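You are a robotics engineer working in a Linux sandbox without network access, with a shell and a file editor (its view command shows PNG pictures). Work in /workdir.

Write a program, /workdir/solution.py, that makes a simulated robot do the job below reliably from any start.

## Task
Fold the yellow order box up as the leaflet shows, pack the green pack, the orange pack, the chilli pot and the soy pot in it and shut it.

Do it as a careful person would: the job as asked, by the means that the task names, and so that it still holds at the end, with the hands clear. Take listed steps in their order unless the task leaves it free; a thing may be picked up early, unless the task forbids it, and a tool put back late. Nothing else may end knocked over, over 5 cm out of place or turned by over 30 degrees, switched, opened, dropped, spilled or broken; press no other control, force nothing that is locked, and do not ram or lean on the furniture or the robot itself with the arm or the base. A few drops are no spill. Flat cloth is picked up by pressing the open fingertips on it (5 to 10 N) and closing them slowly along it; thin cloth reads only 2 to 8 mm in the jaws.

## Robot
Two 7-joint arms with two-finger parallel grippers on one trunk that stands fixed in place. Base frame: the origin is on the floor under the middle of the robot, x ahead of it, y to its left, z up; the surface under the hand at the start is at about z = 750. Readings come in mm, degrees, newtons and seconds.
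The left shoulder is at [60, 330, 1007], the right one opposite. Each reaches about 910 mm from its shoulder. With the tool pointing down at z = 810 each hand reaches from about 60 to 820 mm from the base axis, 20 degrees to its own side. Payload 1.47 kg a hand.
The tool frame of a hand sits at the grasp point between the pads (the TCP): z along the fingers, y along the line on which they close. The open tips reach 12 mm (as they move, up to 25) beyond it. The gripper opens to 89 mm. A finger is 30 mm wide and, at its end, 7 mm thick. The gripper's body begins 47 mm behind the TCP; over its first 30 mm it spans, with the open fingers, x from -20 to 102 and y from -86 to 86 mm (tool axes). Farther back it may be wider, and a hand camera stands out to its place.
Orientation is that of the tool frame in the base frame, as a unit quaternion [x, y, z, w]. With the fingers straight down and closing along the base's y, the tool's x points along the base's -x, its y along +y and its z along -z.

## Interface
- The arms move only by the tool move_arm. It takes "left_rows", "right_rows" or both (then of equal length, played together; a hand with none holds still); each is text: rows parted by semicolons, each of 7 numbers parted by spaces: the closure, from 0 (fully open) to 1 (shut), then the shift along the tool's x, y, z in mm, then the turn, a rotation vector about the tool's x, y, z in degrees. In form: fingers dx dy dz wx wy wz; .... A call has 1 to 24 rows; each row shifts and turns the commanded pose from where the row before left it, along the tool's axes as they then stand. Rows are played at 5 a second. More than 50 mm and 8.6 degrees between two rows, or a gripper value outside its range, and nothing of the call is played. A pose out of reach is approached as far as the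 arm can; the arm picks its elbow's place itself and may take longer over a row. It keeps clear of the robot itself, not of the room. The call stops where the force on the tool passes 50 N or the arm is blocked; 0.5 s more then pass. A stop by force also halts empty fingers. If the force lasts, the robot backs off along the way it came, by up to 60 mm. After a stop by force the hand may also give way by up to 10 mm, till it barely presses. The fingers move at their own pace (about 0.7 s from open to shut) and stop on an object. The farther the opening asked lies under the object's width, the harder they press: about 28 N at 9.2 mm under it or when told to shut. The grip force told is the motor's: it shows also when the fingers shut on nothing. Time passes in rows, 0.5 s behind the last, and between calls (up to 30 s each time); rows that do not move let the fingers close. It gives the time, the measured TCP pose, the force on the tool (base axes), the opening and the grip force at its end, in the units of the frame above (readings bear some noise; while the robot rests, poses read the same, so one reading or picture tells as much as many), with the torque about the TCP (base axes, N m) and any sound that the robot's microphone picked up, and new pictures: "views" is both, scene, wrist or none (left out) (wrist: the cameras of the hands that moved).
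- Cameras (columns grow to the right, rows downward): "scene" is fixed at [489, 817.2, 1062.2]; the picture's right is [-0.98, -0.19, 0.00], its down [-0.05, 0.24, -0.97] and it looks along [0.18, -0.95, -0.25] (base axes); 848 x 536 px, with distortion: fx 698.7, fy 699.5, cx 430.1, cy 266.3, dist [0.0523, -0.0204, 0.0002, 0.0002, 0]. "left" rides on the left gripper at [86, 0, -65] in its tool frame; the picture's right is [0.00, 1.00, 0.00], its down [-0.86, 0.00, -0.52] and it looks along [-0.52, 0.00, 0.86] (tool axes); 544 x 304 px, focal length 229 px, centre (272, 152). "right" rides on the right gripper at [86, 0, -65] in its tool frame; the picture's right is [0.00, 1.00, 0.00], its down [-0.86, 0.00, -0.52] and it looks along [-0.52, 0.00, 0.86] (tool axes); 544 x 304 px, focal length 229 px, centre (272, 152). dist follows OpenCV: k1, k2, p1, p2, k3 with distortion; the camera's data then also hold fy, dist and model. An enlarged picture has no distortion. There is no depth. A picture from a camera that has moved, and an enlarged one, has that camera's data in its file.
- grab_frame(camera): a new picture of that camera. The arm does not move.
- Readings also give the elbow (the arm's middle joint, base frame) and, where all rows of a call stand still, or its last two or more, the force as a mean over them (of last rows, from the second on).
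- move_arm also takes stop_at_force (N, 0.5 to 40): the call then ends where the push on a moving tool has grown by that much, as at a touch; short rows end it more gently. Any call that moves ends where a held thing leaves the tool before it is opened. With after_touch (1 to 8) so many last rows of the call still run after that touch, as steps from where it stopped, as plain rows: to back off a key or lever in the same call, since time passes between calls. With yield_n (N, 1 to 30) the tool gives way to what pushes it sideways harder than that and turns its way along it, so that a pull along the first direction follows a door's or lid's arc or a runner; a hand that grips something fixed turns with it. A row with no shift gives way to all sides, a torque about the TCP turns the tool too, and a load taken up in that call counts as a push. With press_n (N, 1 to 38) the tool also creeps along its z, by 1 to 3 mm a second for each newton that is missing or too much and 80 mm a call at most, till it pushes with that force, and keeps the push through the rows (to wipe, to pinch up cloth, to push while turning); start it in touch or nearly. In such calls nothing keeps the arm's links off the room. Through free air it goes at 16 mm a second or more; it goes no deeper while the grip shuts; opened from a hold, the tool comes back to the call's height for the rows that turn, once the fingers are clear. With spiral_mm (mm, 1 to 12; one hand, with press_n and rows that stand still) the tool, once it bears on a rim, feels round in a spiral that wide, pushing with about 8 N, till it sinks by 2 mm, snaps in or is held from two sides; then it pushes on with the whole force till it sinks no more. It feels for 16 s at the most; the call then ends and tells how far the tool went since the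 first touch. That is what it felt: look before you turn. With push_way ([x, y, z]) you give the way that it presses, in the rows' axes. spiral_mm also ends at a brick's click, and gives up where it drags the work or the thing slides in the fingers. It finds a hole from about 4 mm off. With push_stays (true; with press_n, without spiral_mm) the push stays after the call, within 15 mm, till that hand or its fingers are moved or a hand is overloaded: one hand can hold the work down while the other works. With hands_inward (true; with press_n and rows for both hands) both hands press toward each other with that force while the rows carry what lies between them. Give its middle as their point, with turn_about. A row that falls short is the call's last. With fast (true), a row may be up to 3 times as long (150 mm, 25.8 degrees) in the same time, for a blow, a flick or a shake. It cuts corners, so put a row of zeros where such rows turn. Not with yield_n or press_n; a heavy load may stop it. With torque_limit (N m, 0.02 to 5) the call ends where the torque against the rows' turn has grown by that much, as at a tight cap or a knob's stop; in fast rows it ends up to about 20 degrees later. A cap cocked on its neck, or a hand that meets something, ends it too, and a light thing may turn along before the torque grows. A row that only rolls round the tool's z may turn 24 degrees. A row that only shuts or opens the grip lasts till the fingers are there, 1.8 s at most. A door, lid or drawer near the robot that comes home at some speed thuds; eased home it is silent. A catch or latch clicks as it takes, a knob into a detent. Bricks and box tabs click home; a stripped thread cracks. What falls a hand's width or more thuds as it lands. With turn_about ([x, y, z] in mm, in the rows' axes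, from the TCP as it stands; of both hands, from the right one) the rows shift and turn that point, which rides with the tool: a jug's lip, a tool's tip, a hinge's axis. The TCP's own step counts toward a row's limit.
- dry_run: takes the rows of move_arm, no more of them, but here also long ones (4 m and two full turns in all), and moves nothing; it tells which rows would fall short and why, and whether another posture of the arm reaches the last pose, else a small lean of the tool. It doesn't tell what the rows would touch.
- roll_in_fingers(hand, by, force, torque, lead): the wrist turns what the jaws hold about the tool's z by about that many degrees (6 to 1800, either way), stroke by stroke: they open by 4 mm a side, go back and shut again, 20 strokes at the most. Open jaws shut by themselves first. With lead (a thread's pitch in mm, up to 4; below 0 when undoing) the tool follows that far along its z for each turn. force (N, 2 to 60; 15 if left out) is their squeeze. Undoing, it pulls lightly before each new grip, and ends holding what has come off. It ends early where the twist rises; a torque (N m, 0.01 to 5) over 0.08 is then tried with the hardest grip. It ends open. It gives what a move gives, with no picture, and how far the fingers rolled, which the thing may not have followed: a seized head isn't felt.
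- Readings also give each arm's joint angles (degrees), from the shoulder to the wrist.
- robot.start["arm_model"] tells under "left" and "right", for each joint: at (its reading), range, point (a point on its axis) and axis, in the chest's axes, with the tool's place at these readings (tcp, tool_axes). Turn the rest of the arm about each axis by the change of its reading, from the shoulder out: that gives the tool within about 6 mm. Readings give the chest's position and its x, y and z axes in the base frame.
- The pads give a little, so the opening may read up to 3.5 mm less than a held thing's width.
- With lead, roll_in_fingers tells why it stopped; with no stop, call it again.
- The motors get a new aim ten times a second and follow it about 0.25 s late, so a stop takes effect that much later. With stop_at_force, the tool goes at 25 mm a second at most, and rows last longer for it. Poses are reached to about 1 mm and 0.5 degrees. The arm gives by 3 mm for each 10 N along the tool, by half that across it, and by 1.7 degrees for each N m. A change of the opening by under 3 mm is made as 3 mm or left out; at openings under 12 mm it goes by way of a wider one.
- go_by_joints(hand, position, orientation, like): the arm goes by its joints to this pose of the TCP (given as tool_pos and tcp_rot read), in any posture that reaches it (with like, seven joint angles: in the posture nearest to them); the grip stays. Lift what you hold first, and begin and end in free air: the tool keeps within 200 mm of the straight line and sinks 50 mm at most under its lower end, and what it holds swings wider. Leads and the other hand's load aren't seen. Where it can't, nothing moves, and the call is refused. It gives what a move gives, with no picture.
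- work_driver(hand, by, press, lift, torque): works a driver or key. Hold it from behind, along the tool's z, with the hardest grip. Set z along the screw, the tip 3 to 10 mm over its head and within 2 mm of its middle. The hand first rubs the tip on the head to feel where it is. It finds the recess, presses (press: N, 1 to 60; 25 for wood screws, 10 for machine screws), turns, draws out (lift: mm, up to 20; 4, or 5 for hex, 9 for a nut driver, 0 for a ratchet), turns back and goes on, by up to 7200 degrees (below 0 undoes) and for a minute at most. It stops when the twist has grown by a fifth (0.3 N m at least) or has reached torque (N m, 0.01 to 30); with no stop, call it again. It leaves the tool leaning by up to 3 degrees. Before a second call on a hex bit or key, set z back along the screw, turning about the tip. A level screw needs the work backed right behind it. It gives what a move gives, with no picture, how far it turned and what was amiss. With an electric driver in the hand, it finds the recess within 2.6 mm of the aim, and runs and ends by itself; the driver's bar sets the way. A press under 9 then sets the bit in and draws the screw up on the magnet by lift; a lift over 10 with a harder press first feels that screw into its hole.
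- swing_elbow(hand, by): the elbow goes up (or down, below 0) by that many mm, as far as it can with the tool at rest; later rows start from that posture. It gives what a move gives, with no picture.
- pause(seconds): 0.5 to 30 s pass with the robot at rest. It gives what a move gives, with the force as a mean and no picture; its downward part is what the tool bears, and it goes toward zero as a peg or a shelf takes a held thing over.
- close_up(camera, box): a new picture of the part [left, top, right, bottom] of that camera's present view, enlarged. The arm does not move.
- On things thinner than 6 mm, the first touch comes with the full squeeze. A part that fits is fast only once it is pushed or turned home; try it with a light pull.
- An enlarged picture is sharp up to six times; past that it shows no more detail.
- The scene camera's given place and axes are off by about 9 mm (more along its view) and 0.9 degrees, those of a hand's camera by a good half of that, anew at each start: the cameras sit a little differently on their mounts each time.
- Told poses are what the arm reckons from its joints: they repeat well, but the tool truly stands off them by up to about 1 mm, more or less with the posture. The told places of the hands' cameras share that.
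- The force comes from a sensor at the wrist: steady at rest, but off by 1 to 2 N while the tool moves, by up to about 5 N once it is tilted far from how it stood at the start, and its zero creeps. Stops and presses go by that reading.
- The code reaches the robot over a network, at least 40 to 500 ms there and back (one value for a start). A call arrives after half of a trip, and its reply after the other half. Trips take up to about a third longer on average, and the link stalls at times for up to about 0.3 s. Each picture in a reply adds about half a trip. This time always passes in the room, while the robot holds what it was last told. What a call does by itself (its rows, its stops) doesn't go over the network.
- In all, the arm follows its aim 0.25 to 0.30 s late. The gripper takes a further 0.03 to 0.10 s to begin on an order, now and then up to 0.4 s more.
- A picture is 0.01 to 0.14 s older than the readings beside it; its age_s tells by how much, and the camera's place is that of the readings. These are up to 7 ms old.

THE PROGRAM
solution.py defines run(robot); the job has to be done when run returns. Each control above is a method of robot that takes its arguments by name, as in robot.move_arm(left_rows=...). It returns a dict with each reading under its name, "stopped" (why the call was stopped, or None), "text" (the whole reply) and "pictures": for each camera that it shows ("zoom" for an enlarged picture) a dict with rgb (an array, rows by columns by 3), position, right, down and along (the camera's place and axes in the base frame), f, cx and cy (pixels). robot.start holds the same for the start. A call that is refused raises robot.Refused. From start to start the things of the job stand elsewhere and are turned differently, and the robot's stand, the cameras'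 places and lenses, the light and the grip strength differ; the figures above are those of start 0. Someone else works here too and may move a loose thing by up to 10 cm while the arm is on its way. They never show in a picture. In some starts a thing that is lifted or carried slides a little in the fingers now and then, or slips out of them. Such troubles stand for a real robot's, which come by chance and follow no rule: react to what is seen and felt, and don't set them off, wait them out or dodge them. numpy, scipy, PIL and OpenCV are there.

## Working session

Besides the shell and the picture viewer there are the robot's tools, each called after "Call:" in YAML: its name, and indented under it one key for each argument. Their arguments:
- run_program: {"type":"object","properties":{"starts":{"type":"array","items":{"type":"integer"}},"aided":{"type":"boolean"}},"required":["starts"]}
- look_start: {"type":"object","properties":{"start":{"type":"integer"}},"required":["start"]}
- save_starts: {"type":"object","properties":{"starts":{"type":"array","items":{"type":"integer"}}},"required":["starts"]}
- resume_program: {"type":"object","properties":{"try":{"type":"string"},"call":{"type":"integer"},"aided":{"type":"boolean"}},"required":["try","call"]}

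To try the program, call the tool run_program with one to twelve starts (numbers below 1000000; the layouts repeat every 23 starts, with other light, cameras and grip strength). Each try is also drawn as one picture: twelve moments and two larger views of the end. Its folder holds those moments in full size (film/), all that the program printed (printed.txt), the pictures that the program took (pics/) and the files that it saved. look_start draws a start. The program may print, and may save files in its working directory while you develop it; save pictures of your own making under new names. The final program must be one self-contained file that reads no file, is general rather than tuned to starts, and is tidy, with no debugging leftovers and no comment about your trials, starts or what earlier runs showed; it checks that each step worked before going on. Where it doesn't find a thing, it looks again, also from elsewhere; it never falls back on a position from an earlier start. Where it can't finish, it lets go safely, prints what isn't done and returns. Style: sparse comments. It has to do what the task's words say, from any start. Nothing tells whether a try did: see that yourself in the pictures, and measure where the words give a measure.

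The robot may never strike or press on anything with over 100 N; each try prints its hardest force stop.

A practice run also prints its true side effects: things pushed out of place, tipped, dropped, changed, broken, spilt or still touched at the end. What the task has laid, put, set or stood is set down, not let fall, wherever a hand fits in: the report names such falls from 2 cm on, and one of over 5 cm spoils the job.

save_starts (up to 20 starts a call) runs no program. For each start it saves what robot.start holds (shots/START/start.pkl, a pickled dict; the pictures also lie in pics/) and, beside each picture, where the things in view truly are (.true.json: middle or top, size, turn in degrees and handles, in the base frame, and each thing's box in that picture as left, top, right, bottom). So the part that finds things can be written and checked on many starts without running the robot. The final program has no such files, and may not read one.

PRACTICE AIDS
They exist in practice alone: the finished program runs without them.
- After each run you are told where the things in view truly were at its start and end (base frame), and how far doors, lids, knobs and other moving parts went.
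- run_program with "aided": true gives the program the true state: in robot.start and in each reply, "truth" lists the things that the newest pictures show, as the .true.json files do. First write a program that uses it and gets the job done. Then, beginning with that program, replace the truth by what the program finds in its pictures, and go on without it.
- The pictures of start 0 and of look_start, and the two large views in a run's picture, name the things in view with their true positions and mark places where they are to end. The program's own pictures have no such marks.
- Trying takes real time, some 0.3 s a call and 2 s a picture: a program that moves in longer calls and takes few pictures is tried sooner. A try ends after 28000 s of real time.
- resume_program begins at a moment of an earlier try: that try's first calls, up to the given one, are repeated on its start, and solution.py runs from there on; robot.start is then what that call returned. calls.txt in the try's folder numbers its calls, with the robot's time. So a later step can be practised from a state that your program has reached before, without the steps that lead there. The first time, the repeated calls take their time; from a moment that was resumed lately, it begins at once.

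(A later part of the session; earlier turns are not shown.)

```bash
cd /workdir && cat dev/ops2.py dev/dbg.py dev/e5.py dev/e6.py dev/e8.py; cat mk lg from
```

```text
    def carry_tray(self, goal):
        grip = self.arms.aim[LEFT]
        there = Pose(0, goal.world(self.box.local(grip.tip)), goal.R @ self.box.R.T @ grip.R)
        self.go(LEFT, [grip.moved([0, 0, 14]), there.moved([0, 0, 14])], 15)
        self.go(LEFT, there, 4)
        self.box = goal
        self.let_wall_go(LEFT)

    def let_wall_go(self, s):
        free = self.arms.aim[s].moved(gap=26)
        self.go(s, [free, free, free.moved([0, 0, 75])], 20)

    def pack(self, s, item, width, x, y):
        """Takes the item from its place on the table and sets it down at (x, y) in the box."""
        def hand(place, z, gap, x=0, y=0):
            return place.pose(1, x, y, z, gap, 0, back=16)
        ahead = bearing(s, hand(item, 0, 0))
        at = Place(*item.origin, ahead - 90 + (wrap(2 * (item.yaw - ahead + 90)) / 2 if width > 45 else 0))
        self.travel(s, hand(at, 70, width + 28), 130)
        self.go(s, hand(at, 15, width + 28), 15)
        grip = width - 3
        self.go(s, [hand(at, 15, width + 8), hand(at, 15, grip), hand(at, 15, grip)], 10)
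        self.mark('gripped %s %s' % (self.arms.read(s, 'opening'), self.arms.read(s, 'finger_force')))
        over = Place(*self.box.world([x, y, 0]), self.box.yaw + 180 + 360 * (s > 0) - 360)
        side = self.box.world([s * 270, -15, 0])
        inward = Place(*self.box.world([x, -15, 0]), over.yaw)
        keys = [hand(at, 60, grip), hand(Place(*side, at.yaw), 60, grip)]
        spin = [hand(Place(*side, yaw), 60, grip) for yaw in arc(at.yaw, over.yaw, 45)]
        keys += spin + [spin[-1].moved(self.box.R @ [-s * 100, 0, 35]), hand(inward, 95, grip), hand(over, 85, grip)]
        self.go(s, keys, 25)
        self.mark('over')
        self.go(s, [hand(over, 30, grip)], 12)
        self.go(s, [hand(over, 15 + CARD, grip)], 4)
        self.mark('down')
        self.go(s, [hand(over, 15 + CARD, width + 6)] * 3 + [hand(over, 75, width + 6)], 12)
        self.go(s, [hand(inward, 100, width + 6), spin[-1].moved([0, 0, 50], width + 6)])
        self.mark('placed')

    def spread(self, s):
        def hand(z, gap, y=4):
            return self.P(s, 0, y, z, gap, 180, back=-16)
        self.travel(s, hand(100, 0, -21), 110)
        self.go(s, [hand(75, 0), hand(20, 0)], 12)
        for gap in (15, 22, 29, 36, 42, 47):
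            self.go(s, hand(20, gap))
        self.go(s, [hand(20, 40), hand(75, 40), hand(105, 40, -21)], 20)
        self.go(s, self.P(s, 270, -15, 110, 40, 180, back=-16))

    def pinch_lid(self, s):
        def hand(z, gap):
            return self.P(s, 20, HALF_Y, z, gap, -90)
        self.travel(s, hand(245, 50), 245)
        self.go(s, [hand(160, 50), hand(160, 0), hand(160, 0)], 20)

    def fold_wing(self, s):
        """The near finger takes the wing round its crease, then the jaws shut on wing and lid."""
        def finger(a, off=0):
            return self.touching(s, [90 + 35 * cosd(a), HALF_Y - 35 * sind(a), 122], [sind(a), cosd(a), 0], off, near=46,
                                 cam=90, out=57, back=np.interp(a, [30, 90], [20, 0]))
        def jaws(gap):
            return self.P(s, 60, HALF_Y - max(gap / 2 - 6.5, 0), 122, gap, 90, 57)
        self.travel(s, finger(0, 14).moved(self.box.R @ [s * 60, 0, 25]), 130)
        self.go(s, [finger(0, 14)] + [finger(a) for a in arc(0, 135, 12)], 12)
        self.mark('flap 135')
        self.go(s, [jaws(gap) for gap in (28, 13, 0, 0, 13, 13, 0, 0, 0)], 13)
        self.mark('flap pinched %s %s' % (self.arms.read(s, 'opening'), self.arms.read(s, 'finger_force')))

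    def let_wing_go(self, s):
        def hand(u, gap):
            return self.P(s, u, HALF_Y + 7 - gap / 2, 122, gap, 90, 57)
        self.go(s, [hand(60, 14), hand(60, 72), hand(60, 72)], 12)
        self.go(s, [hand(125, 72), hand(190, 72).moved([0, 0, 30])], 25)

    def fold_tuck(self, s):
        def finger(a, off=0):
            return self.touching(s, [25, HALF_Y - 38 * sind(a), 173 + 38 * cosd(a)], [0, cosd(a), sind(a)], off, out=20)
        self.travel(s, finger(0, 10), 240)
        self.go(s, [finger(a) for a in arc(0, 140, 12)], 10)
        self.mark('tuck pushed')
        self.go(s, [finger(a) for a in arc(130, 70, 15)] + [finger(70, 25)], 15)

    def shut_lid(self, s):
        def hand(a, r=75, gap=None):
            y, z = HALF_Y - r * sind(a) + cosd(a), WALL + 1 + r * cosd(a) + sind(a)
            gap = gap or (116 - r) * sind(a) + cosd(a) - 1
            return self.P(s, 10, y - gap / 2, z, gap, -90)
        self.travel(s, hand(-6, 100, 86), 215)
        self.go(s, [hand(a, 100 - a * 25 / 48, 86) for a in arc(0, 48, 6)] + [hand(58, 75, 86)], 8)
        self.mark('lid 58')
        self.go(s, [hand(59)] * 2, 8)
        self.mark('tuck in')
        self.go(s, [hand(a) for a in arc(59, 73, 2)], 4)
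        self.mark('lid 73')
        self.go(s, [hand(77, 75, 52), hand(88, 75, 56)], 4)
        self.mark('lid 88')
        for sink in (0, 2, 4, 6, 8):
            self.go(s, hand(90, 75, 56).moved([0, 0, -sink]), 2)
            self.mark('sink')
        self.go(s, hand(90, 75, 56).moved([0, 0, 70]), 10)
        self.mark('shut')


def short(k): return k.replace('yellow order box ', '').replace('left ', 'L').replace('right ', 'R').replace(' wall', '').replace(' flap', '').replace('lid wing', 'wing').replace('front ear', 'fe').replace('back ear', 'be').replace('wall ', '')
class Count:
    def __init__(s, r, n): s.r, s.n, s.start = r, n, r.start
    def __getattr__(s, k):
        f = getattr(s.r, k)
        if k == 'Refused': return f
        def g(**a):
            r = f(**a); s.n += 1
            snd = [l for l in r.get('text', '').split('\n') if any(w in l.lower() for w in ('click', 'sound', 'thud', 'heard'))]
            if snd: print('SOUND', s.n, snd, [k for k in r if 'left' not in k and 'right' not in k] if not hasattr(Dev, 'k') else '', file=Dev.log, flush=True); Dev.k = 1
            if r.get('stopped'): print('STOP', s.n, r['stopped'][:110], file=Dev.log or sys.stdout, flush=True)
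            return r
        return g
import sys, pickle, base64
STATE = None
class Dev(Folder):
    def __init__(self, robot):
        st = pickle.loads(base64.b64decode(STATE)) if STATE else None
        if type(robot).__name__ != 'Sim': robot = Count(robot, st['n'] if st else 0); self.say('from', st and st['n'])
        super().__init__(robot)
        if st:
            self.arms.aim = {h: Pose(*v) for h, v in st['aim'].items()}; self.box = Place(*st['box']); Dev.ang = st['ang']
    log = None; cams = ('left', 'right', 'scene'); ang = {}; shots = None
    def say(self, *a):
        if self.log is None: Dev.log = open('log.txt', 'w')
        print(*a, file=self.log, flush=True)
    def truth(self):
        T = {}
        for cam in self.cams:
            r = self.arms.robot.grab_frame(camera=cam)
            for t in r['truth']: T[t['name']] = t
            if cam == 'scene': self.scene = r
        return T
    def look(self):
        t = self.truth()['yellow order box']; self.box = Place(t['centre'][0], t['centre'][1], 750, t['yaw'])
    def mark(self, tag):
        R = self.arms.robot; T = self.truth(); t = T.get('yellow order box')
        A = {short(k): round(v['now']) for k, v in T.items() if 'now' in v}
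        ch = ' '.join(f'{k}={v}' for k, v in A.items() if abs(v - self.ang.get(k, 0)) > 1); Dev.ang = {**self.ang, **{k: v for k, v in A.items() if abs(v - self.ang.get(k, 0)) > 1}}
        s = f"{tag}: {ch} | " + (f"box {np.round(self.box.local(t['centre']) - [0, 0, 1]).astype(int)} {wrap(t['yaw'] - self.box.yaw):.0f} tilt {t['tilt']:.0f}" if t else '')
        for h in NAME:
            F = self.box.R.T @ self.arms.read(h, 'force')
            if np.linalg.norm(F) > 1.5: s += f" {NAME[h][0]}F{np.round(F).astype(int)}"
        if type(R).__name__ == 'Sim':
            T = {}
            for (a, b), v in R.touch.items():
                k = short(a).replace('tipa', 'tip').replace('tipb', 'tip').replace('thicka', 'tip').replace('thickb', 'tip') + '/' + short(b); T[k] = max(T.get(k, 0), v)
            old = getattr(self, 'T', {}); self.T = T; R.touch = {}
            s += ' | ' + ', '.join(f'{k} {v:.0f}' for k, v in T.items() if v > 1.8 * old.get(k, 0) + .05 and (k[:2] in ('L ', 'R ') or v > 4))
            for h, Q in R.qs.items():
                if Q:
                    Q = np.array(Q); r = lambda i: f'{Q[:, i].min():.0f}..{Q[:, i].max():.0f}'
                    if Q[:, 5].min() < 22 or abs(Q[:, 4]).max() > 115 or abs(Q[:, 6]).max() > 135: s += f' [{NAME[h][0]} J5 {r(4)} J6 {r(5)} J7 {r(6)}]'
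                R.qs[h] = []
            print(s)
            if t['centre'][2] < 700: raise Failed('fell')
            if self.shots is not None:
                im = R.render(self.box.world(self.eye), self.box.world(self.focus), self.zoom); cv2.putText(im, tag, (4, 14), 0, .5, (0, 0, 0)); self.shots.append(im)
        else:
            err = [np.linalg.norm(self.arms.measured(h, self.arms.aim[h].gap).tcp - self.arms.aim[h].tcp) for h in NAME]
            st = dict(n=R.n, aim={h: (p.gap, p.tip, p.R) for h, p in self.arms.aim.items()}, box=(*self.box.origin, self.box.yaw), ang=Dev.ang)
            open('states.txt', 'a').write(f"{R.n} {base64.b64encode(pickle.dumps(st)).decode()}\n")
            self.say(R.n, s, '| err', np.round(err).astype(int), 'J', *['%d,%d,%d' % tuple(self.arms.read(h, 'joint angles')[4:]) for h in NAME], 't', round(self.arms.now['clock']))
    eye, focus, zoom = (-330, -420, 420), (0, 20, 60), 520


def run(robot):
    J = Dev(robot); J.look(); A = J.arms
    J.rest(LEFT)
    J.drag(RIGHT, (0, 30), Place(387 + 85, -10, 750, -90)); J.look(); J.drag(RIGHT, (0, 30), Place(387 + 85, -10, 750, -90)); J.look(); J.mark('aligned'); J.say(J.box.origin, J.box.yaw)
    for op in (J.start_back_crease, J.raise_front, J.raise_back):
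        op(); J.mark(op.__name__); J.look()


def ears(J):
    J.let_go(RIGHT, 60)
    for s in (LEFT, RIGHT):
        J.brace(-s); J.mark('braced')
        if s == RIGHT: J.unbrace(s)
        J.fold_ear(s, 1, 87, 156, -48); J.fold_ear(s, -1, 55, 156)
    J.mark('ears')


def walls(J):
    A = J.arms
    J.grip_front(RIGHT); J.unbrace(LEFT); J.square_back(LEFT); J.mark('gripped')
    g = A.aim[RIGHT]
    pinch = J.roll_wall(LEFT, J.about(g, [217, 0, 0], [0, 9, 0]).moved([0, 0, 22]), [J.about(g, [0, -HALF_Y, 1], [-33, 0, 0])])
    J.go(LEFT, [pinch] * 3)
    p = A.aim[RIGHT].moved(gap=30)
    J.go(RIGHT, [p, p, p.moved(-p.R[:, 2] * 70)], 20); J.mark('front free')
    J.roll_wall(RIGHT, A.aim[LEFT].moved([0, 0, 62]))
    for s in NAME:
        p = A.aim[s].moved(gap=26); J.go(s, [p, p, p.moved([0, 0, 60])], 15)
    J.mark('folded')


def run(robot):
    J = Dev(robot); J.look(); Dev.cams = ('scene', 'left')
    try: walls(J)
    except Failed as e: J.mark(str(e))


def item(J, name):
    t = J.truth()[name]; return Place(*t['centre'][:2], 750, t['yaw'])


def items(J):
    T = J.truth(); J.say({k: (J.box.local(T[k]['centre']).round().tolist(), round(wrap(T[k]['yaw'] - J.box.yaw))) for k in T if ('pack' in k or 'pot' in k) and 'centre' in T[k] and abs(J.box.local(T[k]['centre'])[0]) < 150})


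def packing(J):
    J.pack(LEFT, item(J, 'green pack'), 50, -39, 4); J.pack(RIGHT, item(J, 'orange pack'), 50, 39, 4); items(J)
    J.spread(RIGHT); J.mark('spread'); items(J)
    J.pack(LEFT, item(J, 'chilli pot'), 40, 0, 28); J.pack(RIGHT, item(J, 'soy pot'), 40, 0, -19); items(J)


def closing(J):
    J.pinch_lid(RIGHT); J.mark('lid held'); J.fold_wing(LEFT)
    p = J.arms.aim[RIGHT].moved(gap=40); J.go(RIGHT, [p, p, p.moved([0, 0, 85])], 25); J.go(RIGHT, J.arms.aim[RIGHT].moved(J.box.R @ [160, 50, 0]))
    J.fold_wing(RIGHT); J.let_wing_go(RIGHT); J.mark('right wing')
    J.fold_tuck(RIGHT); J.mark('tuck'); J.let_wing_go(LEFT); J.mark('left wing')
    J.shut_lid(RIGHT)


def run(robot):
    J = Dev(robot); J.look()
    try:
        for s in NAME: J.go(s, J.arms.aim[s].moved(J.box.R @ [s * 90, -40, 30]))
        packing(J); J.look(); closing(J)
    except Failed as e: J.mark(str(e))
#!/bin/bash
cd /workdir; cat "$@" > solution.py; python3 -c "import ast;ast.parse(open('solution.py').read())"
#!/bin/bash
cd /workdir; for d in $(ls -d runs/* | tail -${1:-1}); do echo "== $d calls $(wc -l < $d/calls.txt)"; cat $d/log.txt; done
#!/bin/bash
# ./from RUNNUMBER CALL  -> dev/state.py
cd /workdir; d=$(ls -d runs/$1_*); echo "STATE = '$(grep "^$2 " $d/states.txt | tail -1 | cut -d' ' -f2)'" > dev/state.py; echo $d $(wc -c < dev/state.py)
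```

```bash
cd /workdir; ./from 028 225; ./mk dev/lib.py dev/ops.py dev/ops2.py dev/dbg.py dev/state.py dev/e8.py; cat dev/t6.py; sed -n 1,200p dev/sim.py
```

```text
runs/028_start36 951
import sys; sys.path.insert(0,'/workdir/dev')
from sim import *
exec(open('/workdir/dev/ops.py').read()+open('/workdir/dev/ops2.py').read()); exec(open('/workdir/dev/dbg.py').read()); exec(open('/workdir/dev/e8.py').read())
Dev.say=lambda s,*a:print(*a)
S=Sim(484,0,-90,items={'green pack':(488,55,-90),'orange pack':(488,-55,-90),'chilli pot':(512,0,0),'soy pot':(465,0,0)})
for k in S.keys:
    if k in('front','back') or k[0] in('front ear','back ear','outer','top','inner'):
        i=S.keys.index(k); S.hi[i]=168; S.d.qpos[S.qa[i]]=np.radians(89.6 if k[0]!='top' else 90.4)
for n in S.items: S.d.qpos[S.m.jnt_qposadr[S.m.body(n).jntadr[0]]+2]+=.003
S.pause(1); J=Dev(S); J.look(); J.mark('start'); J.shots=[]; J.eye=(330,-380,380); J.focus=(0,20,90)
try: closing(J)
except Failed as e: print(e)
sheet(J.shots[:16],'/workdir/tmp/a.png')
# rough local replica of the box and two floating grippers, for checking geometry
import sys; sys.path.insert(0,'/workdir/dev')
import mujoco, copy
from lib import *
from PIL import Image
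import kin
def nm(k): return k if isinstance(k,str) else NAME[k[1]]+' '+k[0]
def V(a): return ' '.join('%.6f'%v for v in np.ravel(a))
class Sim:
    class Refused(Exception): pass
    def __init__(s, x=460, y=0, yaw=-90, edge=387, keep=.55, m0=.13, mu=.9, mucard=.4, items=None):
        s.keep, s.m0 = keep, m0; meshes=[]; s.edge=edge
        def mesh(n,pts): meshes.append(f'<mesh name="{n}" vertex="{V(np.array(pts)/1000)}"/>'); return n
        def body(k):
            par,h,ax,o=PANELS[k]; ph=PANELS[par][1] if par else (0,0); n=nm(k)
            o=np.array(o,float)-h
            if k[0]=='inner': o[:,0]*=54.5/57
            g=f'<geom name="{n}" type="mesh" mesh="{mesh(n,[(a,b,z) for a,b in o for z in (-1,1)])}" density="200" friction="{mucard}" contype="1" conaffinity="1"/>'
            kids=''.join(body(c) for c in PANELS if PANELS[c][0]==k)
            if par is None: return f'<body name="floor" pos="{x/1e3} {y/1e3} .751" euler="0 0 {yaw}"><freejoint/>{g}{kids}</body>'
            return f'<body name="{n}" pos="{V(np.r_[np.subtract(h,ph),0]/1000)}"><joint name="{n}" axis="{ax[0]} {ax[1]} 0" range="-120 178" armature="3e-6" damping="6e-4"/>{g}{kids}</body>'
        box=body('floor'); hands=''; act=''; eq=''
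        def bx(n,c,h,e='0 0 0',f=.5): return f'<geom name="{n}" type="box" pos="{V(np.array(c)/1e3)}" size="{V(np.array(h)/1e3)}" euler="{e}" mass="0.01" friction="{f}" contype="{ct}" conaffinity="{ca}"/>'
        def hull(n,p,f=.5): return f'<geom name="{n}" type="mesh" mesh="{mesh(n,p)}" mass="0.01" friction="{f}" contype="{ct}" conaffinity="{ca}"/>'
        for h,(ct,ca) in zip('LR',((2,5),(4,3))):
            fs=''
            for k,q in (('a',1),('b',-1)):
                pl=[(a*xx,q*yy,zz) for a in (1,-1) for xx,zz in ((15.5,-47),(15.5,-3),(14.6,-.9),(12.5,0)) for yy in (0,6.5)]
                fs+=f'<body name="{h}{k}"><inertial pos="0 0 0" mass=".1" diaginertia="1e-4 1e-4 1e-4"/><joint name="{h}{k}y" type="slide" axis="0 {q} 0" damping="80" armature="1"/><joint name="{h}{k}z" type="slide" axis="0 0 1" stiffness="50000" damping="300" armature="1"/>'+hull(f'{h} tip{k}',pl,mu)+bx(f'{h} thick{k}',(0,q*9.7,-28),(9,3.3,15),f=mu)+hull(f'{h} knuckle{k}',[(xx,q*yy,zz) for xx in (-14,14) for yy,zz in ((4,-41),(16,-41),(16,-52),(4,-73))])+hull(f'{h} link{k}',[(xx,q*yy,zz) for xx in (-7,7) for yy,zz in ((16,-43),(50,-64),(48,-80),(10,-75))])+'</body>'
                act+=f'<position name="{h}{k}" joint="{h}{k}y" kp="6000" forcerange="-28 28"/>'
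            eq+=f'<joint joint1="{h}ay" joint2="{h}by"/>'
            hands+=f'<body name="{h}"><inertial pos="0 0 0" mass="3" diaginertia=".01 .01 .01"/>'+''.join(f'<joint name="{h}{i}" type="slide" axis="{V(np.eye(3)[i])}" stiffness="{k}" damping="250"/>' for i,k in enumerate((6600,6600,3300)))+f'<joint name="{h}r" type="ball" stiffness="34" damping="1.2"/>'
            hands+=hull(f'{h} body',[(a*xx,b*yy,zz) for a in (1,-1) for b in (1,-1) for xx,yy,zz in ((24,50,-48),(27,52,-60),(38,46,-150),(38,38,-250))])+bx(f'{h} box',(-45,0,-104),(12,18,21))+bx(f'{h} cam',(96,0,-82),(14,16,14),'0 -31 0')+bx(f'{h} strut',(62,0,-108),(32,6,5),'0 -33 0')+fs+'</body>'
        its=''
        for n,(ix,iy,iyaw) in (items or {}).items():
            g='type="box" size=".025 .042 .0145" mass=".08"' if 'pack' in n else 'type="cylinder" size=".02 .0145" mass=".025"'
            its+=f'<body name="{n}" pos="{ix/1e3} {iy/1e3} .7645" euler="0 0 {iyaw}"><freejoint/><geom name="{n}" {g} friction=".4"/></body>'
        s.items=list(items or {})
        xml=f'''<mujoco><option timestep="0.001" integrator="implicitfast" cone="elliptic" impratio="20" noslip_iterations="2"/><default><geom solref="0.003 1" solimp="0.98 0.999 0.0005"/></default><asset>{''.join(meshes)}</asset><worldbody>
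<geom name="table" type="box" pos="{edge/1e3+.35} 0 .73" size=".35 .6 .02" friction=".33" priority="1"/><geom name="stand" type="box" pos="0 0 .7" size=".18 .4 .04"/>{box}{hands.replace('<body ','<body gravcomp="1" ')}{its}</worldbody><actuator>{act}</actuator><equality>{eq}</equality></mujoco>'''
        s.m=m=mujoco.MjModel.from_xml_string(xml); s.d=d=mujoco.MjData(m)
        s.keys=[k for k in PANELS if k!='floor']; s.j=np.array([m.joint(nm(k)).id for k in s.keys]); s.qa=m.jnt_qposadr[s.j]
        s.len=np.array([{'front':194,'back':192,'lid':181,'tuck':172}[k] if isinstance(k,str) else {'front ear':53,'back ear':53,'wing':108,'outer':120,'top':114,'inner':113}[k[0]] for k in s.keys])/194
        s.hi=np.zeros(len(s.keys)); s.lo=s.hi.copy(); s.latch={LEFT:False,RIGHT:False}
        s.cmd={h:Pose(FULL,[400,-h*200,1030],Place(0,0,0,-90).pose(h,0,0,0).R) for h in NAME}
        for h in NAME: s.set(h,s.cmd[h].tcp,s.cmd[h].R,FULL,True)
        s.q={h:kin.track(NAME[h],[45,0,-25,125,0,60,20],s.cmd[h].tcp,s.cmd[h].R,it=30) for h in NAME}; s.qs={h:[] for h in NAME}
        s.touch={}; s.frames=[]; s.creases(); mujoco.mj_step(m,d,50); s.start=s.reply()
    def set(s,h,p,R,gap,now=False):
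        m,d,H=s.m,s.d,NAME[h][0].upper(); a=m.joint(H+'0').qposadr[0]
        v=np.r_[p/1e3,Rot.from_matrix(R).as_quat(scalar_first=True)]; m.qpos_spring[a:a+7]=v
        if now: d.qpos[a:a+7]=v
        for k in 'ab':
            d.actuator(H+k).ctrl=gap/2e3 if gap>.5 else -.005; b=m.joint(H+k+'y').qposadr[0]
            if now: d.qpos[b]=gap/2e3
            m.qpos_spring[b+1]=reach(d.qpos[b]*2e3)/1e3
            if now: d.qpos[b+1]=m.qpos_spring[b+1]
    def creases(s):
        q=np.degrees(s.d.qpos[s.qa]); s.hi=np.maximum(s.hi,q); s.lo=np.minimum(s.lo,q)
        f=lambda a:np.maximum(s.keep*a-3,.1*a)
        rest=f(s.hi)-f(-s.lo); a=np.maximum(np.maximum(s.hi,-s.lo),2)
        k=s.m0*s.len*np.tanh(a/14)/np.radians(a-f(a))
        for h in NAME:
            i=[s.keys.index((n,h)) for n in ('outer','top','inner')]
            if abs(q[i[0]]-90)<7 and abs(q[i[1]]+q[i[2]]-180)<5: s.latch[h]=True
            if s.latch[h]: rest[i]=90; k[i]=3
        s.m.jnt_stiffness[s.j]=k; s.m.qpos_spring[s.qa]=np.radians(rest)
    def angles(s): return {nm(k):round(float(np.degrees(s.d.qpos[a])),1) for k,a in zip(s.keys,s.qa)}
    def place(s):
        b=s.d.body('floor'); R=b.xmat.reshape(3,3); return b.xpos*1e3, np.degrees(np.arctan2(R[1,0],R[0,0])), np.degrees(np.arccos(min(1,R[2,2])))
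    def force(s,h):
        a=s.m.joint(NAME[h][0].upper()+'0'); return -(s.d.qfrc_passive[a.dofadr[0]:a.dofadr[0]+3]-s.d.qfrc_gravcomp[a.dofadr[0]:a.dofadr[0]+3])
    def reply(s,stopped=None):
        r={'stopped':stopped,'clock':round(s.d.time,1),'text':'','pictures':{}}
        for h,n in NAME.items():
            H=n[0].upper(); b=s.d.body(H)
            r.update({n+'_tool_pos':b.xpos*1e3,n+'_tcp_rot':b.xquat[[1,2,3,0]].copy(),n+'_force':s.force(h),n+'_opening':max(0,float(s.d.joint(H+'ay').qpos[0]*2e3)),n+'_finger_force':abs(float(s.d.actuator(H+'a').force[0])),n+'_wrist_torque':np.zeros(3),n+'_joint angles':s.q[h].copy()})
        c,yaw,tilt=s.place()
        r['truth']=[{'name':'yellow order box','centre':list(c),'yaw':yaw,'tilt':tilt}]+[{'name':k,'now':v} for k,v in s.angles().items()]
        for n in s.items:
            b=s.d.body(n); R=b.xmat.reshape(3,3); r['truth'].append({'name':n,'centre':list(b.xpos*1e3),'yaw':np.degrees(np.arctan2(R[1,0],R[0,0]))})
        return r
    def tick(s):
        s.creases(); mujoco.mj_step(s.m,s.d,20); f=np.zeros(6); tot={}
        for i,g in enumerate(s.d.contact.geom):
            a,b=sorted((s.m.geom(g[0]).name,s.m.geom(g[1]).name))
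            if a[0] in 'LR' or 'table' not in (a,b):
                mujoco.mj_contactForce(s.m,s.d,i,f); tot[a,b]=tot.get((a,b),0)+f[0]
        for k,v in tot.items(): s.touch[k]=max(s.touch.get(k,0),v)
    def move_arm(s,left_rows=None,right_rows=None,views=None,stop_at_force=None,**kw):
        rows={h:[np.array(r.split(),float) for r in t.split(';')] for h,t in ((LEFT,left_rows),(RIGHT,right_rows)) if t}
        f0={h:s.force(h).copy() for h in rows}; stopped=None
        for i in range(len(next(iter(rows.values())))):
            st={h:(s.cmd[h].tcp,s.cmd[h].R,s.cmd[h].gap) for h in rows}
            n=max(10,int(max(np.linalg.norm(r[i][1:4]) for r in rows.values())*2)) if stop_at_force else 10
            for h,r in rows.items(): assert np.linalg.norm(r[i][1:4])<=50 and (np.linalg.norm(r[i][4:])<=8.6 or np.abs(r[i][4:6]).max()<.01)
            for k in range(1,n+1):
                for h,r in rows.items():
                    p,R,g=st[h]; r=r[i]; t=k/n; g2=g+t*((1-r[0])*FULL-g); R2=R@turn(r[4:]*t); p2=p+R@r[1:4]*t
                    s.cmd[h]=Pose(g2,p2+R2[:,2]*reach(g2),R2); s.set(h,p2,R2,g2)
                    if k%3==1 or k==n: s.q[h]=kin.track(NAME[h],s.q[h],p2,R2,it=3); s.qs[h].append(s.q[h])
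                s.tick()
                if any(np.linalg.norm(s.force(h))>50 for h in rows): stopped='force'
                if stop_at_force and any(np.linalg.norm(s.force(h)-f0[h])>stop_at_force+.5 for h in rows) and (i or k>3): stopped='the force on the tool changed by as much as was asked'
                if stopped: break
            if stopped: break
        if stopped:
            for h in rows:
                b=s.d.body(NAME[h][0].upper()); c=s.cmd[h]; s.cmd[h]=Pose(c.gap,b.xpos*1e3+c.R[:,2]*reach(c.gap),c.R)
        return s.pause(.5,stopped)
    def pause(s,seconds,stopped=None):
        for _ in range(int(seconds*50)):
            for h,c in s.cmd.items(): s.set(h,c.tcp,c.R,c.gap)
            s.tick()
        return s.reply(stopped)
    def grab_frame(s,camera): return s.reply()
    def save(s): return (copy.copy(s.d),s.m.qpos_spring.copy(),s.hi.copy(),s.lo.copy(),dict(s.latch),dict(s.cmd),dict(s.q))
    def load(s,t): s.d=copy.copy(t[0]); s.m.qpos_spring[:]=t[1]; s.hi,s.lo,s.latch,s.cmd=t[2].copy(),t[3].copy(),dict(t[4]),dict(t[5]); s.q=dict(t[6]); s.start=s.reply()
    def render(s,eye,look,f=520,w=360,h=270):
        eye=np.array(eye)/1e3; a=np.array(look)/1e3-eye; a/=np.linalg.norm(a); r=np.cross(a,[0,0,1]); r/=np.linalg.norm(r); dn=np.cross(a,r)
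        u,v=np.meshgrid((np.arange(w)-w/2)/f,(np.arange(h)-h/2)/f); D=(a+u[...,None]*r+v[...,None]*dn).reshape(-1,3); D/=np.linalg.norm(D,axis=1)[:,None]
        gid=np.zeros(w*h,np.int32); dist=np.zeros(w*h); nor=np.zeros(w*h*3)
        nor=nor.reshape(-1,3); m,d=s.m,s.d
        for i in range(w*h): mujoco.mj_ray(m,d,eye,D[i],None,1,-1,gid[i:i+1],nor[i])
        col=np.array([(90,120,220) if n[0]=='L' else (220,100,100) if n[0]=='R' else (170,170,170) if n in('table','stand') else (60,180,80) if n in s.items else (250,200,50) for n in (s.m.geom(i).name for i in range(s.m.ngeom))]+[(255,255,255)])
        im=col[gid]*(.55+.45*np.abs(nor.reshape(-1,3)@[-.45,.3,.84]))[:,None]; im=im.reshape(h,w,3); G=gid.reshape(h,w)
        im[1:,1:][(G[1:,1:]!=G[:-1,1:])|(G[1:,1:]!=G[1:,:-1])]*=.4
        return im.astype(np.uint8)
def sheet(frames,path,n=4):
    frames=list(frames); frames+=[frames[0]*0]*(-len(frames)%n)
    Image.fromarray(np.vstack([np.hstack(frames[i:i+n]) for i in range(0,len(frames),n)])).save(path)
```

Call:
resume_program:
  try: "028_start36"
  call: 225
  aided: true

```text
start 36: the program ran to its end; ended at 526 s after 194 calls; force stops 1, the hardest at 57 N; side effects: order box lid is still touched; order box flap is still touched; picture: runs/029_start36/film.png
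truly, at the start (base frame, mm): yellow order box middle [567.0, 32.0, 751.0], turned -98.0 degrees; green pack middle [517.0, 317.0, 764.0], turned -77.0 degrees; yellow order box inside top [571.0, 32.0, 752.0], turned -98.0 degrees; orange pack middle [537.0, -335.0, 764.0], turned -116.0 degrees; chilli pot middle [674.0, 298.0, 764.0], turned -80.0 degrees; soy pot middle [646.0, -359.0, 764.0], turned -61.0 degrees; yellow order box left front ear middle [501.0, 165.0, 751.0], turned to -0.0 degrees (shut 90.0, open 0.0); yellow order box front wall middle [481.0, 45.0, 751.0], turned to 0.0 degrees (shut 90.0, open 0.0); yellow order box left outer wall middle [586.0, 158.0, 751.0], turned to -0.0 degrees (shut 90.0, open 0.0); yellow order box left wall top middle [590.0, 189.0, 751.0], turned to 0.0 degrees (shut 90.0, open 0.0); yellow order box left inner wall middle [595.0, 219.0, 751.0], turned to 0.0 degrees (shut 90.0, open 0.0); yellow order box right inner wall middle [539.0, -154.0, 751.0], turned to 0.0 degrees (shut 90.0, open 0.0); yellow order box right front ear middle [465.0, -75.0, 751.0], turned to -0.0 degrees (shut 90.0, open 0.0); yellow order box right wall top middle [544.0, -124.0, 751.0], turned to 0.0 degrees (shut 90.0, open 0.0); yellow order box right outer wall middle [548.0, -93.0, 751.0], turned to -0.0 degrees (shut 90.0, open 0.0); yellow order box left back ear middle [670.0, 140.0, 751.0], turned to 0.0 degrees (shut 90.0, open 0.0)
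truly, at the end (base frame, mm): yellow order box middle [422.0, 3.0, 751.0], turned -93.0 degrees; orange pack middle [433.0, -62.0, 766.0], turned 87.0 degrees; chilli pot middle [701.0, 366.0, 764.0], turned -80.0 degrees; soy pot middle [417.0, 1.0, 766.0], turned 114.0 degrees; yellow order box lid middle [476.0, 0.0, 865.0], turned to 1.8 degrees (shut 90.0, open 0.0); yellow order box tuck flap middle [448.0, 1.0, 920.0], turned to 92.8 degrees (shut 90.0, open 0.0); yellow order box left lid wing middle [460.0, 86.0, 866.0], turned to 103.4 degrees (shut 90.0, open 0.0); yellow order box back wall middle [480.0, 0.0, 780.0], turned to 91.2 degrees (shut 90.0, open 0.0); yellow order box right wall top middle [417.0, -93.0, 808.0], turned to 91.9 degrees (shut 90.0, open 0.0); yellow order box left wall top middle [427.0, 99.0, 808.0], turned to 91.1 degrees (shut 90.0, open 0.0); yellow order box right inner wall middle [417.0, -91.0, 780.0], turned to 87.3 degrees (shut 90.0, open 0.0); yellow order box front wall middle [363.0, 6.0, 779.0], turned to 89.4 degrees (shut 90.0, open 0.0); yellow order box right front ear middle [384.0, -92.0, 778.0], turned to 89.5 degrees (shut 90.0, open 0.0); yellow order box left outer wall middle [427.0, 101.0, 780.0], turned to 89.5 degrees (shut 90.0, open 0.0)
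truly, parts that move: yellow order box left front ear turns from 90 (shut) to 0 (open) degrees: -0 at the start, -0 to 90 on the way, 89.5 at the end; yellow order box front wall turns from 90 (shut) to 0 (open) degrees: 0 at the start, 0 to 89.9 on the way, 89.4 at the end; yellow order box left outer wall turns from 90 (shut) to 0 (open) degrees: -0 at the start, -0 to 90.4 on the way, 89.5 at the end; yellow order box left wall top turns from 90 (shut) to 0 (open) degrees: 0 at the start, 0 to 100.7 on the way, 91.1 at the end; yellow order box left inner wall turns from 90 (shut) to 0 (open) degrees: 0 at the start, 0 to 103.8 on the way, 88.3 at the end; yellow order box right inner wall turns from 90 (shut) to 0 (open) degrees: 0 at the start, 0 to 102 on the way, 87.3 at the end; yellow order box right front ear turns from 90 (shut) to 0 (open) degrees: -0 at the start, -0 to 90 on the way, 89.5 at the end; yellow order box right wall top turns from 90 (shut) to 0 (open) degrees: 0 at the start, -0.1 to 103.2 on the way, 91.9 at the end
```

```bash
cd /workdir; ./lg
```

```text
== runs/029_start36 calls 419
from 225
239 gripped 50.0 17.4: lid=1 back=89 | box [0 0 0] 0 tilt 0 | err [1 1] J -44,71,44 19,21,17 t 304
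244 over:  | box [0 0 0] 0 tilt 0 | err [1 1] J -79,70,-96 19,21,17 t 314
249 down:  | box [0 0 0] 0 tilt 0 | err [2 1] J -88,66,-92 19,21,17 t 318
254 placed:  | box [0 0 0] 0 tilt 0 | err [1 1] J -79,72,-122 19,21,17 t 322
263 gripped 50.0 18.1:  | box [0 0 0] 0 tilt 0 | err [1 0] J -79,72,-122 -14,58,33 t 330
268 over:  | box [0 0 0] 0 tilt 0 | err [1 2] J -79,72,-122 -43,38,-107 t 340
273 down:  | box [0 0 0] 0 tilt 0 | err [1 2] J -79,72,-122 -67,41,-91 t 344
278 placed:  | box [0 0 0] 0 tilt 0 | err [1 2] J -79,72,-122 -61,49,-123 t 348
{'green pack': ([-38.0, 3.0, 16.0], -180), 'orange pack': ([40.0, 1.0, 16.0], -180)}
294 spread:  | box [0 0 0] 0 tilt 0 | err [1 2] J -79,72,-122 -65,53,-121 t 364
{'green pack': ([-62.0, 3.0, 16.0], -180), 'orange pack': ([63.0, 1.0, 16.0], -180)}
307 gripped 37.2 0.0:  | box [0 0 0] 0 tilt 0 | err [1 2] J -44,90,18 -64,53,-121 t 376
313 over:  | box [0 0 0] 0 tilt 0 | err [2 2] J -75,67,-98 -64,53,-121 t 388
318 down:  | box [0 0 0] 0 tilt 0 | err [1 2] J -83,62,-94 -64,53,-121 t 392
323 placed:  | box [0 0 0] 0 tilt 0 | err [3 2] J -75,67,-123 -64,53,-121 t 398
333 gripped 39.2 3.0:  | box [0 0 0] 0 tilt 0 | err [3 2] J -75,67,-123 -33,80,13 t 410
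339 over:  | box [0 0 0] 0 tilt 0 | err [3 3] J -75,67,-123 -56,49,-95 t 421
344 down:  | box [0 0 0] 0 tilt 0 | err [3 3] J -75,67,-123 -69,46,-86 t 425
349 placed:  | box [0 0 0] 0 tilt 0 | err [3 4] J -75,67,-123 -65,53,-121 t 430
{'green pack': ([-62.0, 3.0, 16.0], -180), 'orange pack': ([63.0, 1.0, 16.0], -179), 'soy pot': ([1.0, -20.0, 16.0], -153)}
360 lid held:  | box [ 0 -1  0] 0 tilt 0 | err [3 4] J -75,67,-123 -33,71,-33 t 439
366 flap 135: Lwing=136 | box [ 0 -2  0] 0 tilt 0 rF[1 0 2] | err [2 4] J 22,35,76 -33,71,-33 t 455
370 flap pinched 7.2 28.1: Lwing=172 | box [0 1 0] -1 tilt 0 lF[-1 -5  1] rF[0 4 0] | err [2 4] J 22,35,76 -33,71,-33 t 459
378 flap 135: Rwing=128 | box [0 2 0] 0 tilt 0 | err [3 3] J 22,35,76 50,37,60 t 478
382 flap pinched 7.2 6.8: Rwing=172 | box [0 1 0] -1 tilt 0 lF[ 0 -3  0] | err [3 3] J 22,35,76 49,35,61 t 487
387 right wing: Rwing=102 | box [0 2 0] 0 tilt 0 | err [3 4] J 22,35,76 49,56,54 t 492
393 tuck pushed: tuck=114 | box [0 3 1] 0 tilt 1 lF[0 2 0] rF[ 2 -4 12] | err [3 9] J 22,34,76 46,56,0 t 503
397 tuck: tuck=60 | box [1 2 0] 0 tilt 0 | err [3 4] J 22,35,76 39,63,6 t 505
402 left wing: Lwing=104 lid=-1 | box [1 3 0] 0 tilt 0 | err [2 3] J 21,50,71 39,63,6 t 509
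407 lid 58: lid=16 tuck=75 back=91 | box [ -1 -43   0] 0 tilt 0 rF[ 5  0 15] | err [2 9] J 21,50,71 18,48,-59 t 519
411 tuck in: lid=-2 tuck=91 | box [ -1 -59   0] 0 tilt 0 rF[-1  2  5] | err [2 5] J 21,50,71 21,52,-63 t 522
415 lid 73: lid=1 | box [ -1 -59   0] 0 tilt 0 rF[ 6  1 34] | err [ 2 22] J 21,50,71 20,49,-62 t 524
STOP 416 stopped in row 5 (right hand): the force on the tool passed its limit at 57 N (the readings are from after the
419 the right hand was stopped: stopped in row 5 (right hand): the force on the tool passed its limit at 57 N (the readings are from after the stop); the commanded pose is now the measured one: tuck=93 | box [ -2 -62   0] 0 tilt 0 rF[0 1 3] | err [0 0] J 21,50,71 19,47,-60 t 526
```

View /workdir/runs/029_start36/film.png

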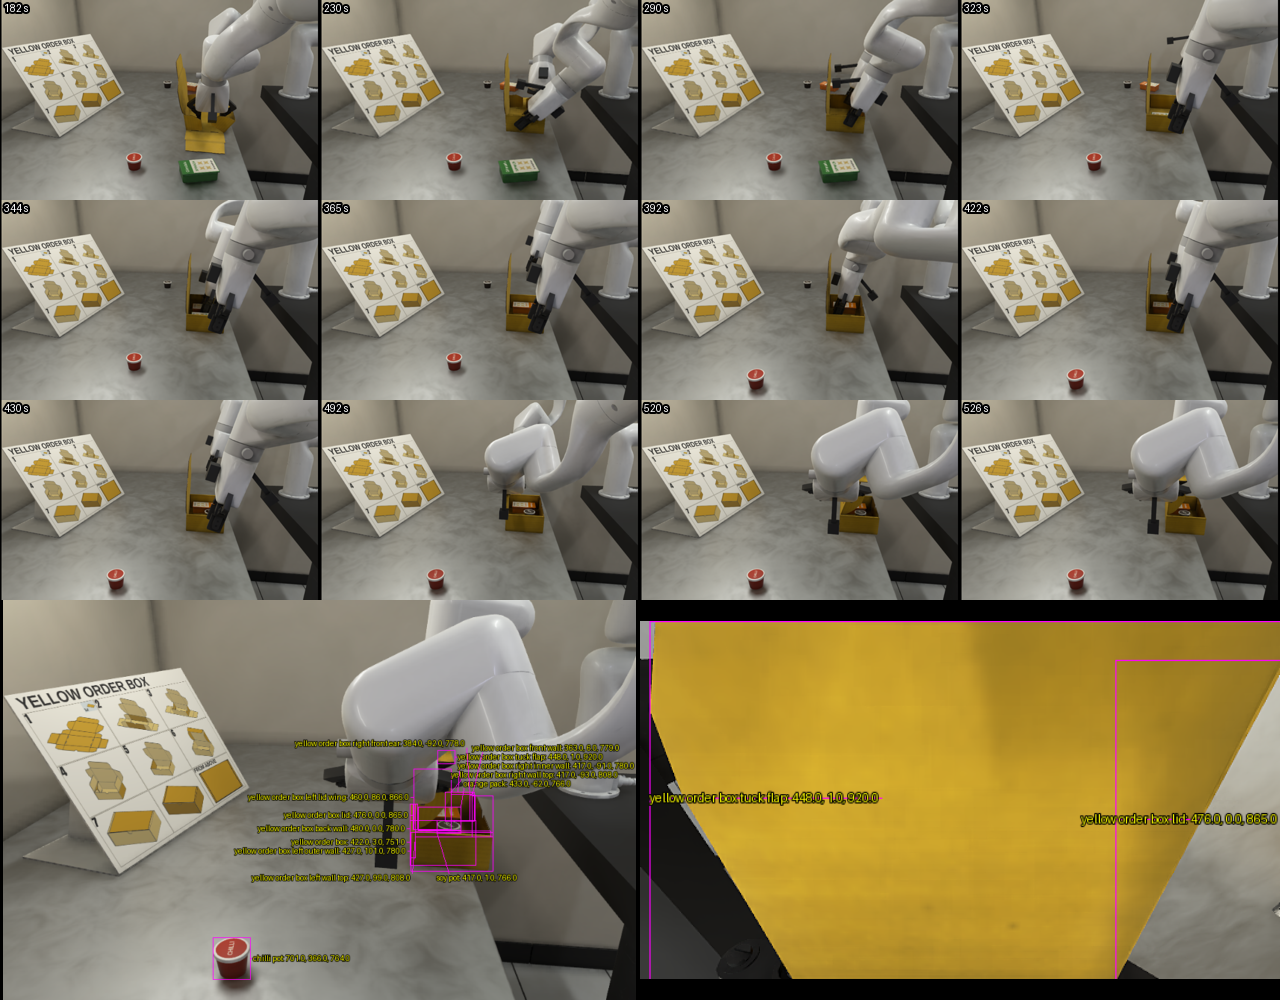

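```bash
cd /workdir
ls runs/029_start36; sed -n '236,250p' runs/029_start36/calls.txt | cut -c1-260
```

```text
calls.txt
film
film.png
log.txt
pics
printed.txt
solution.py
states.txt
236 304.4 s move_arm
237 304.4 s grab_frame
238 304.5 s grab_frame
239 304.6 s grab_frame
240 310.1 s move_arm
241 314.5 s move_arm
242 314.6 s grab_frame
243 314.7 s grab_frame
244 314.8 s grab_frame
245 316.4 s move_arm
246 317.9 s move_arm
247 317.9 s grab_frame
248 318.0 s grab_frame
249 318.1 s grab_frame
250 320.4 s move_arm
```

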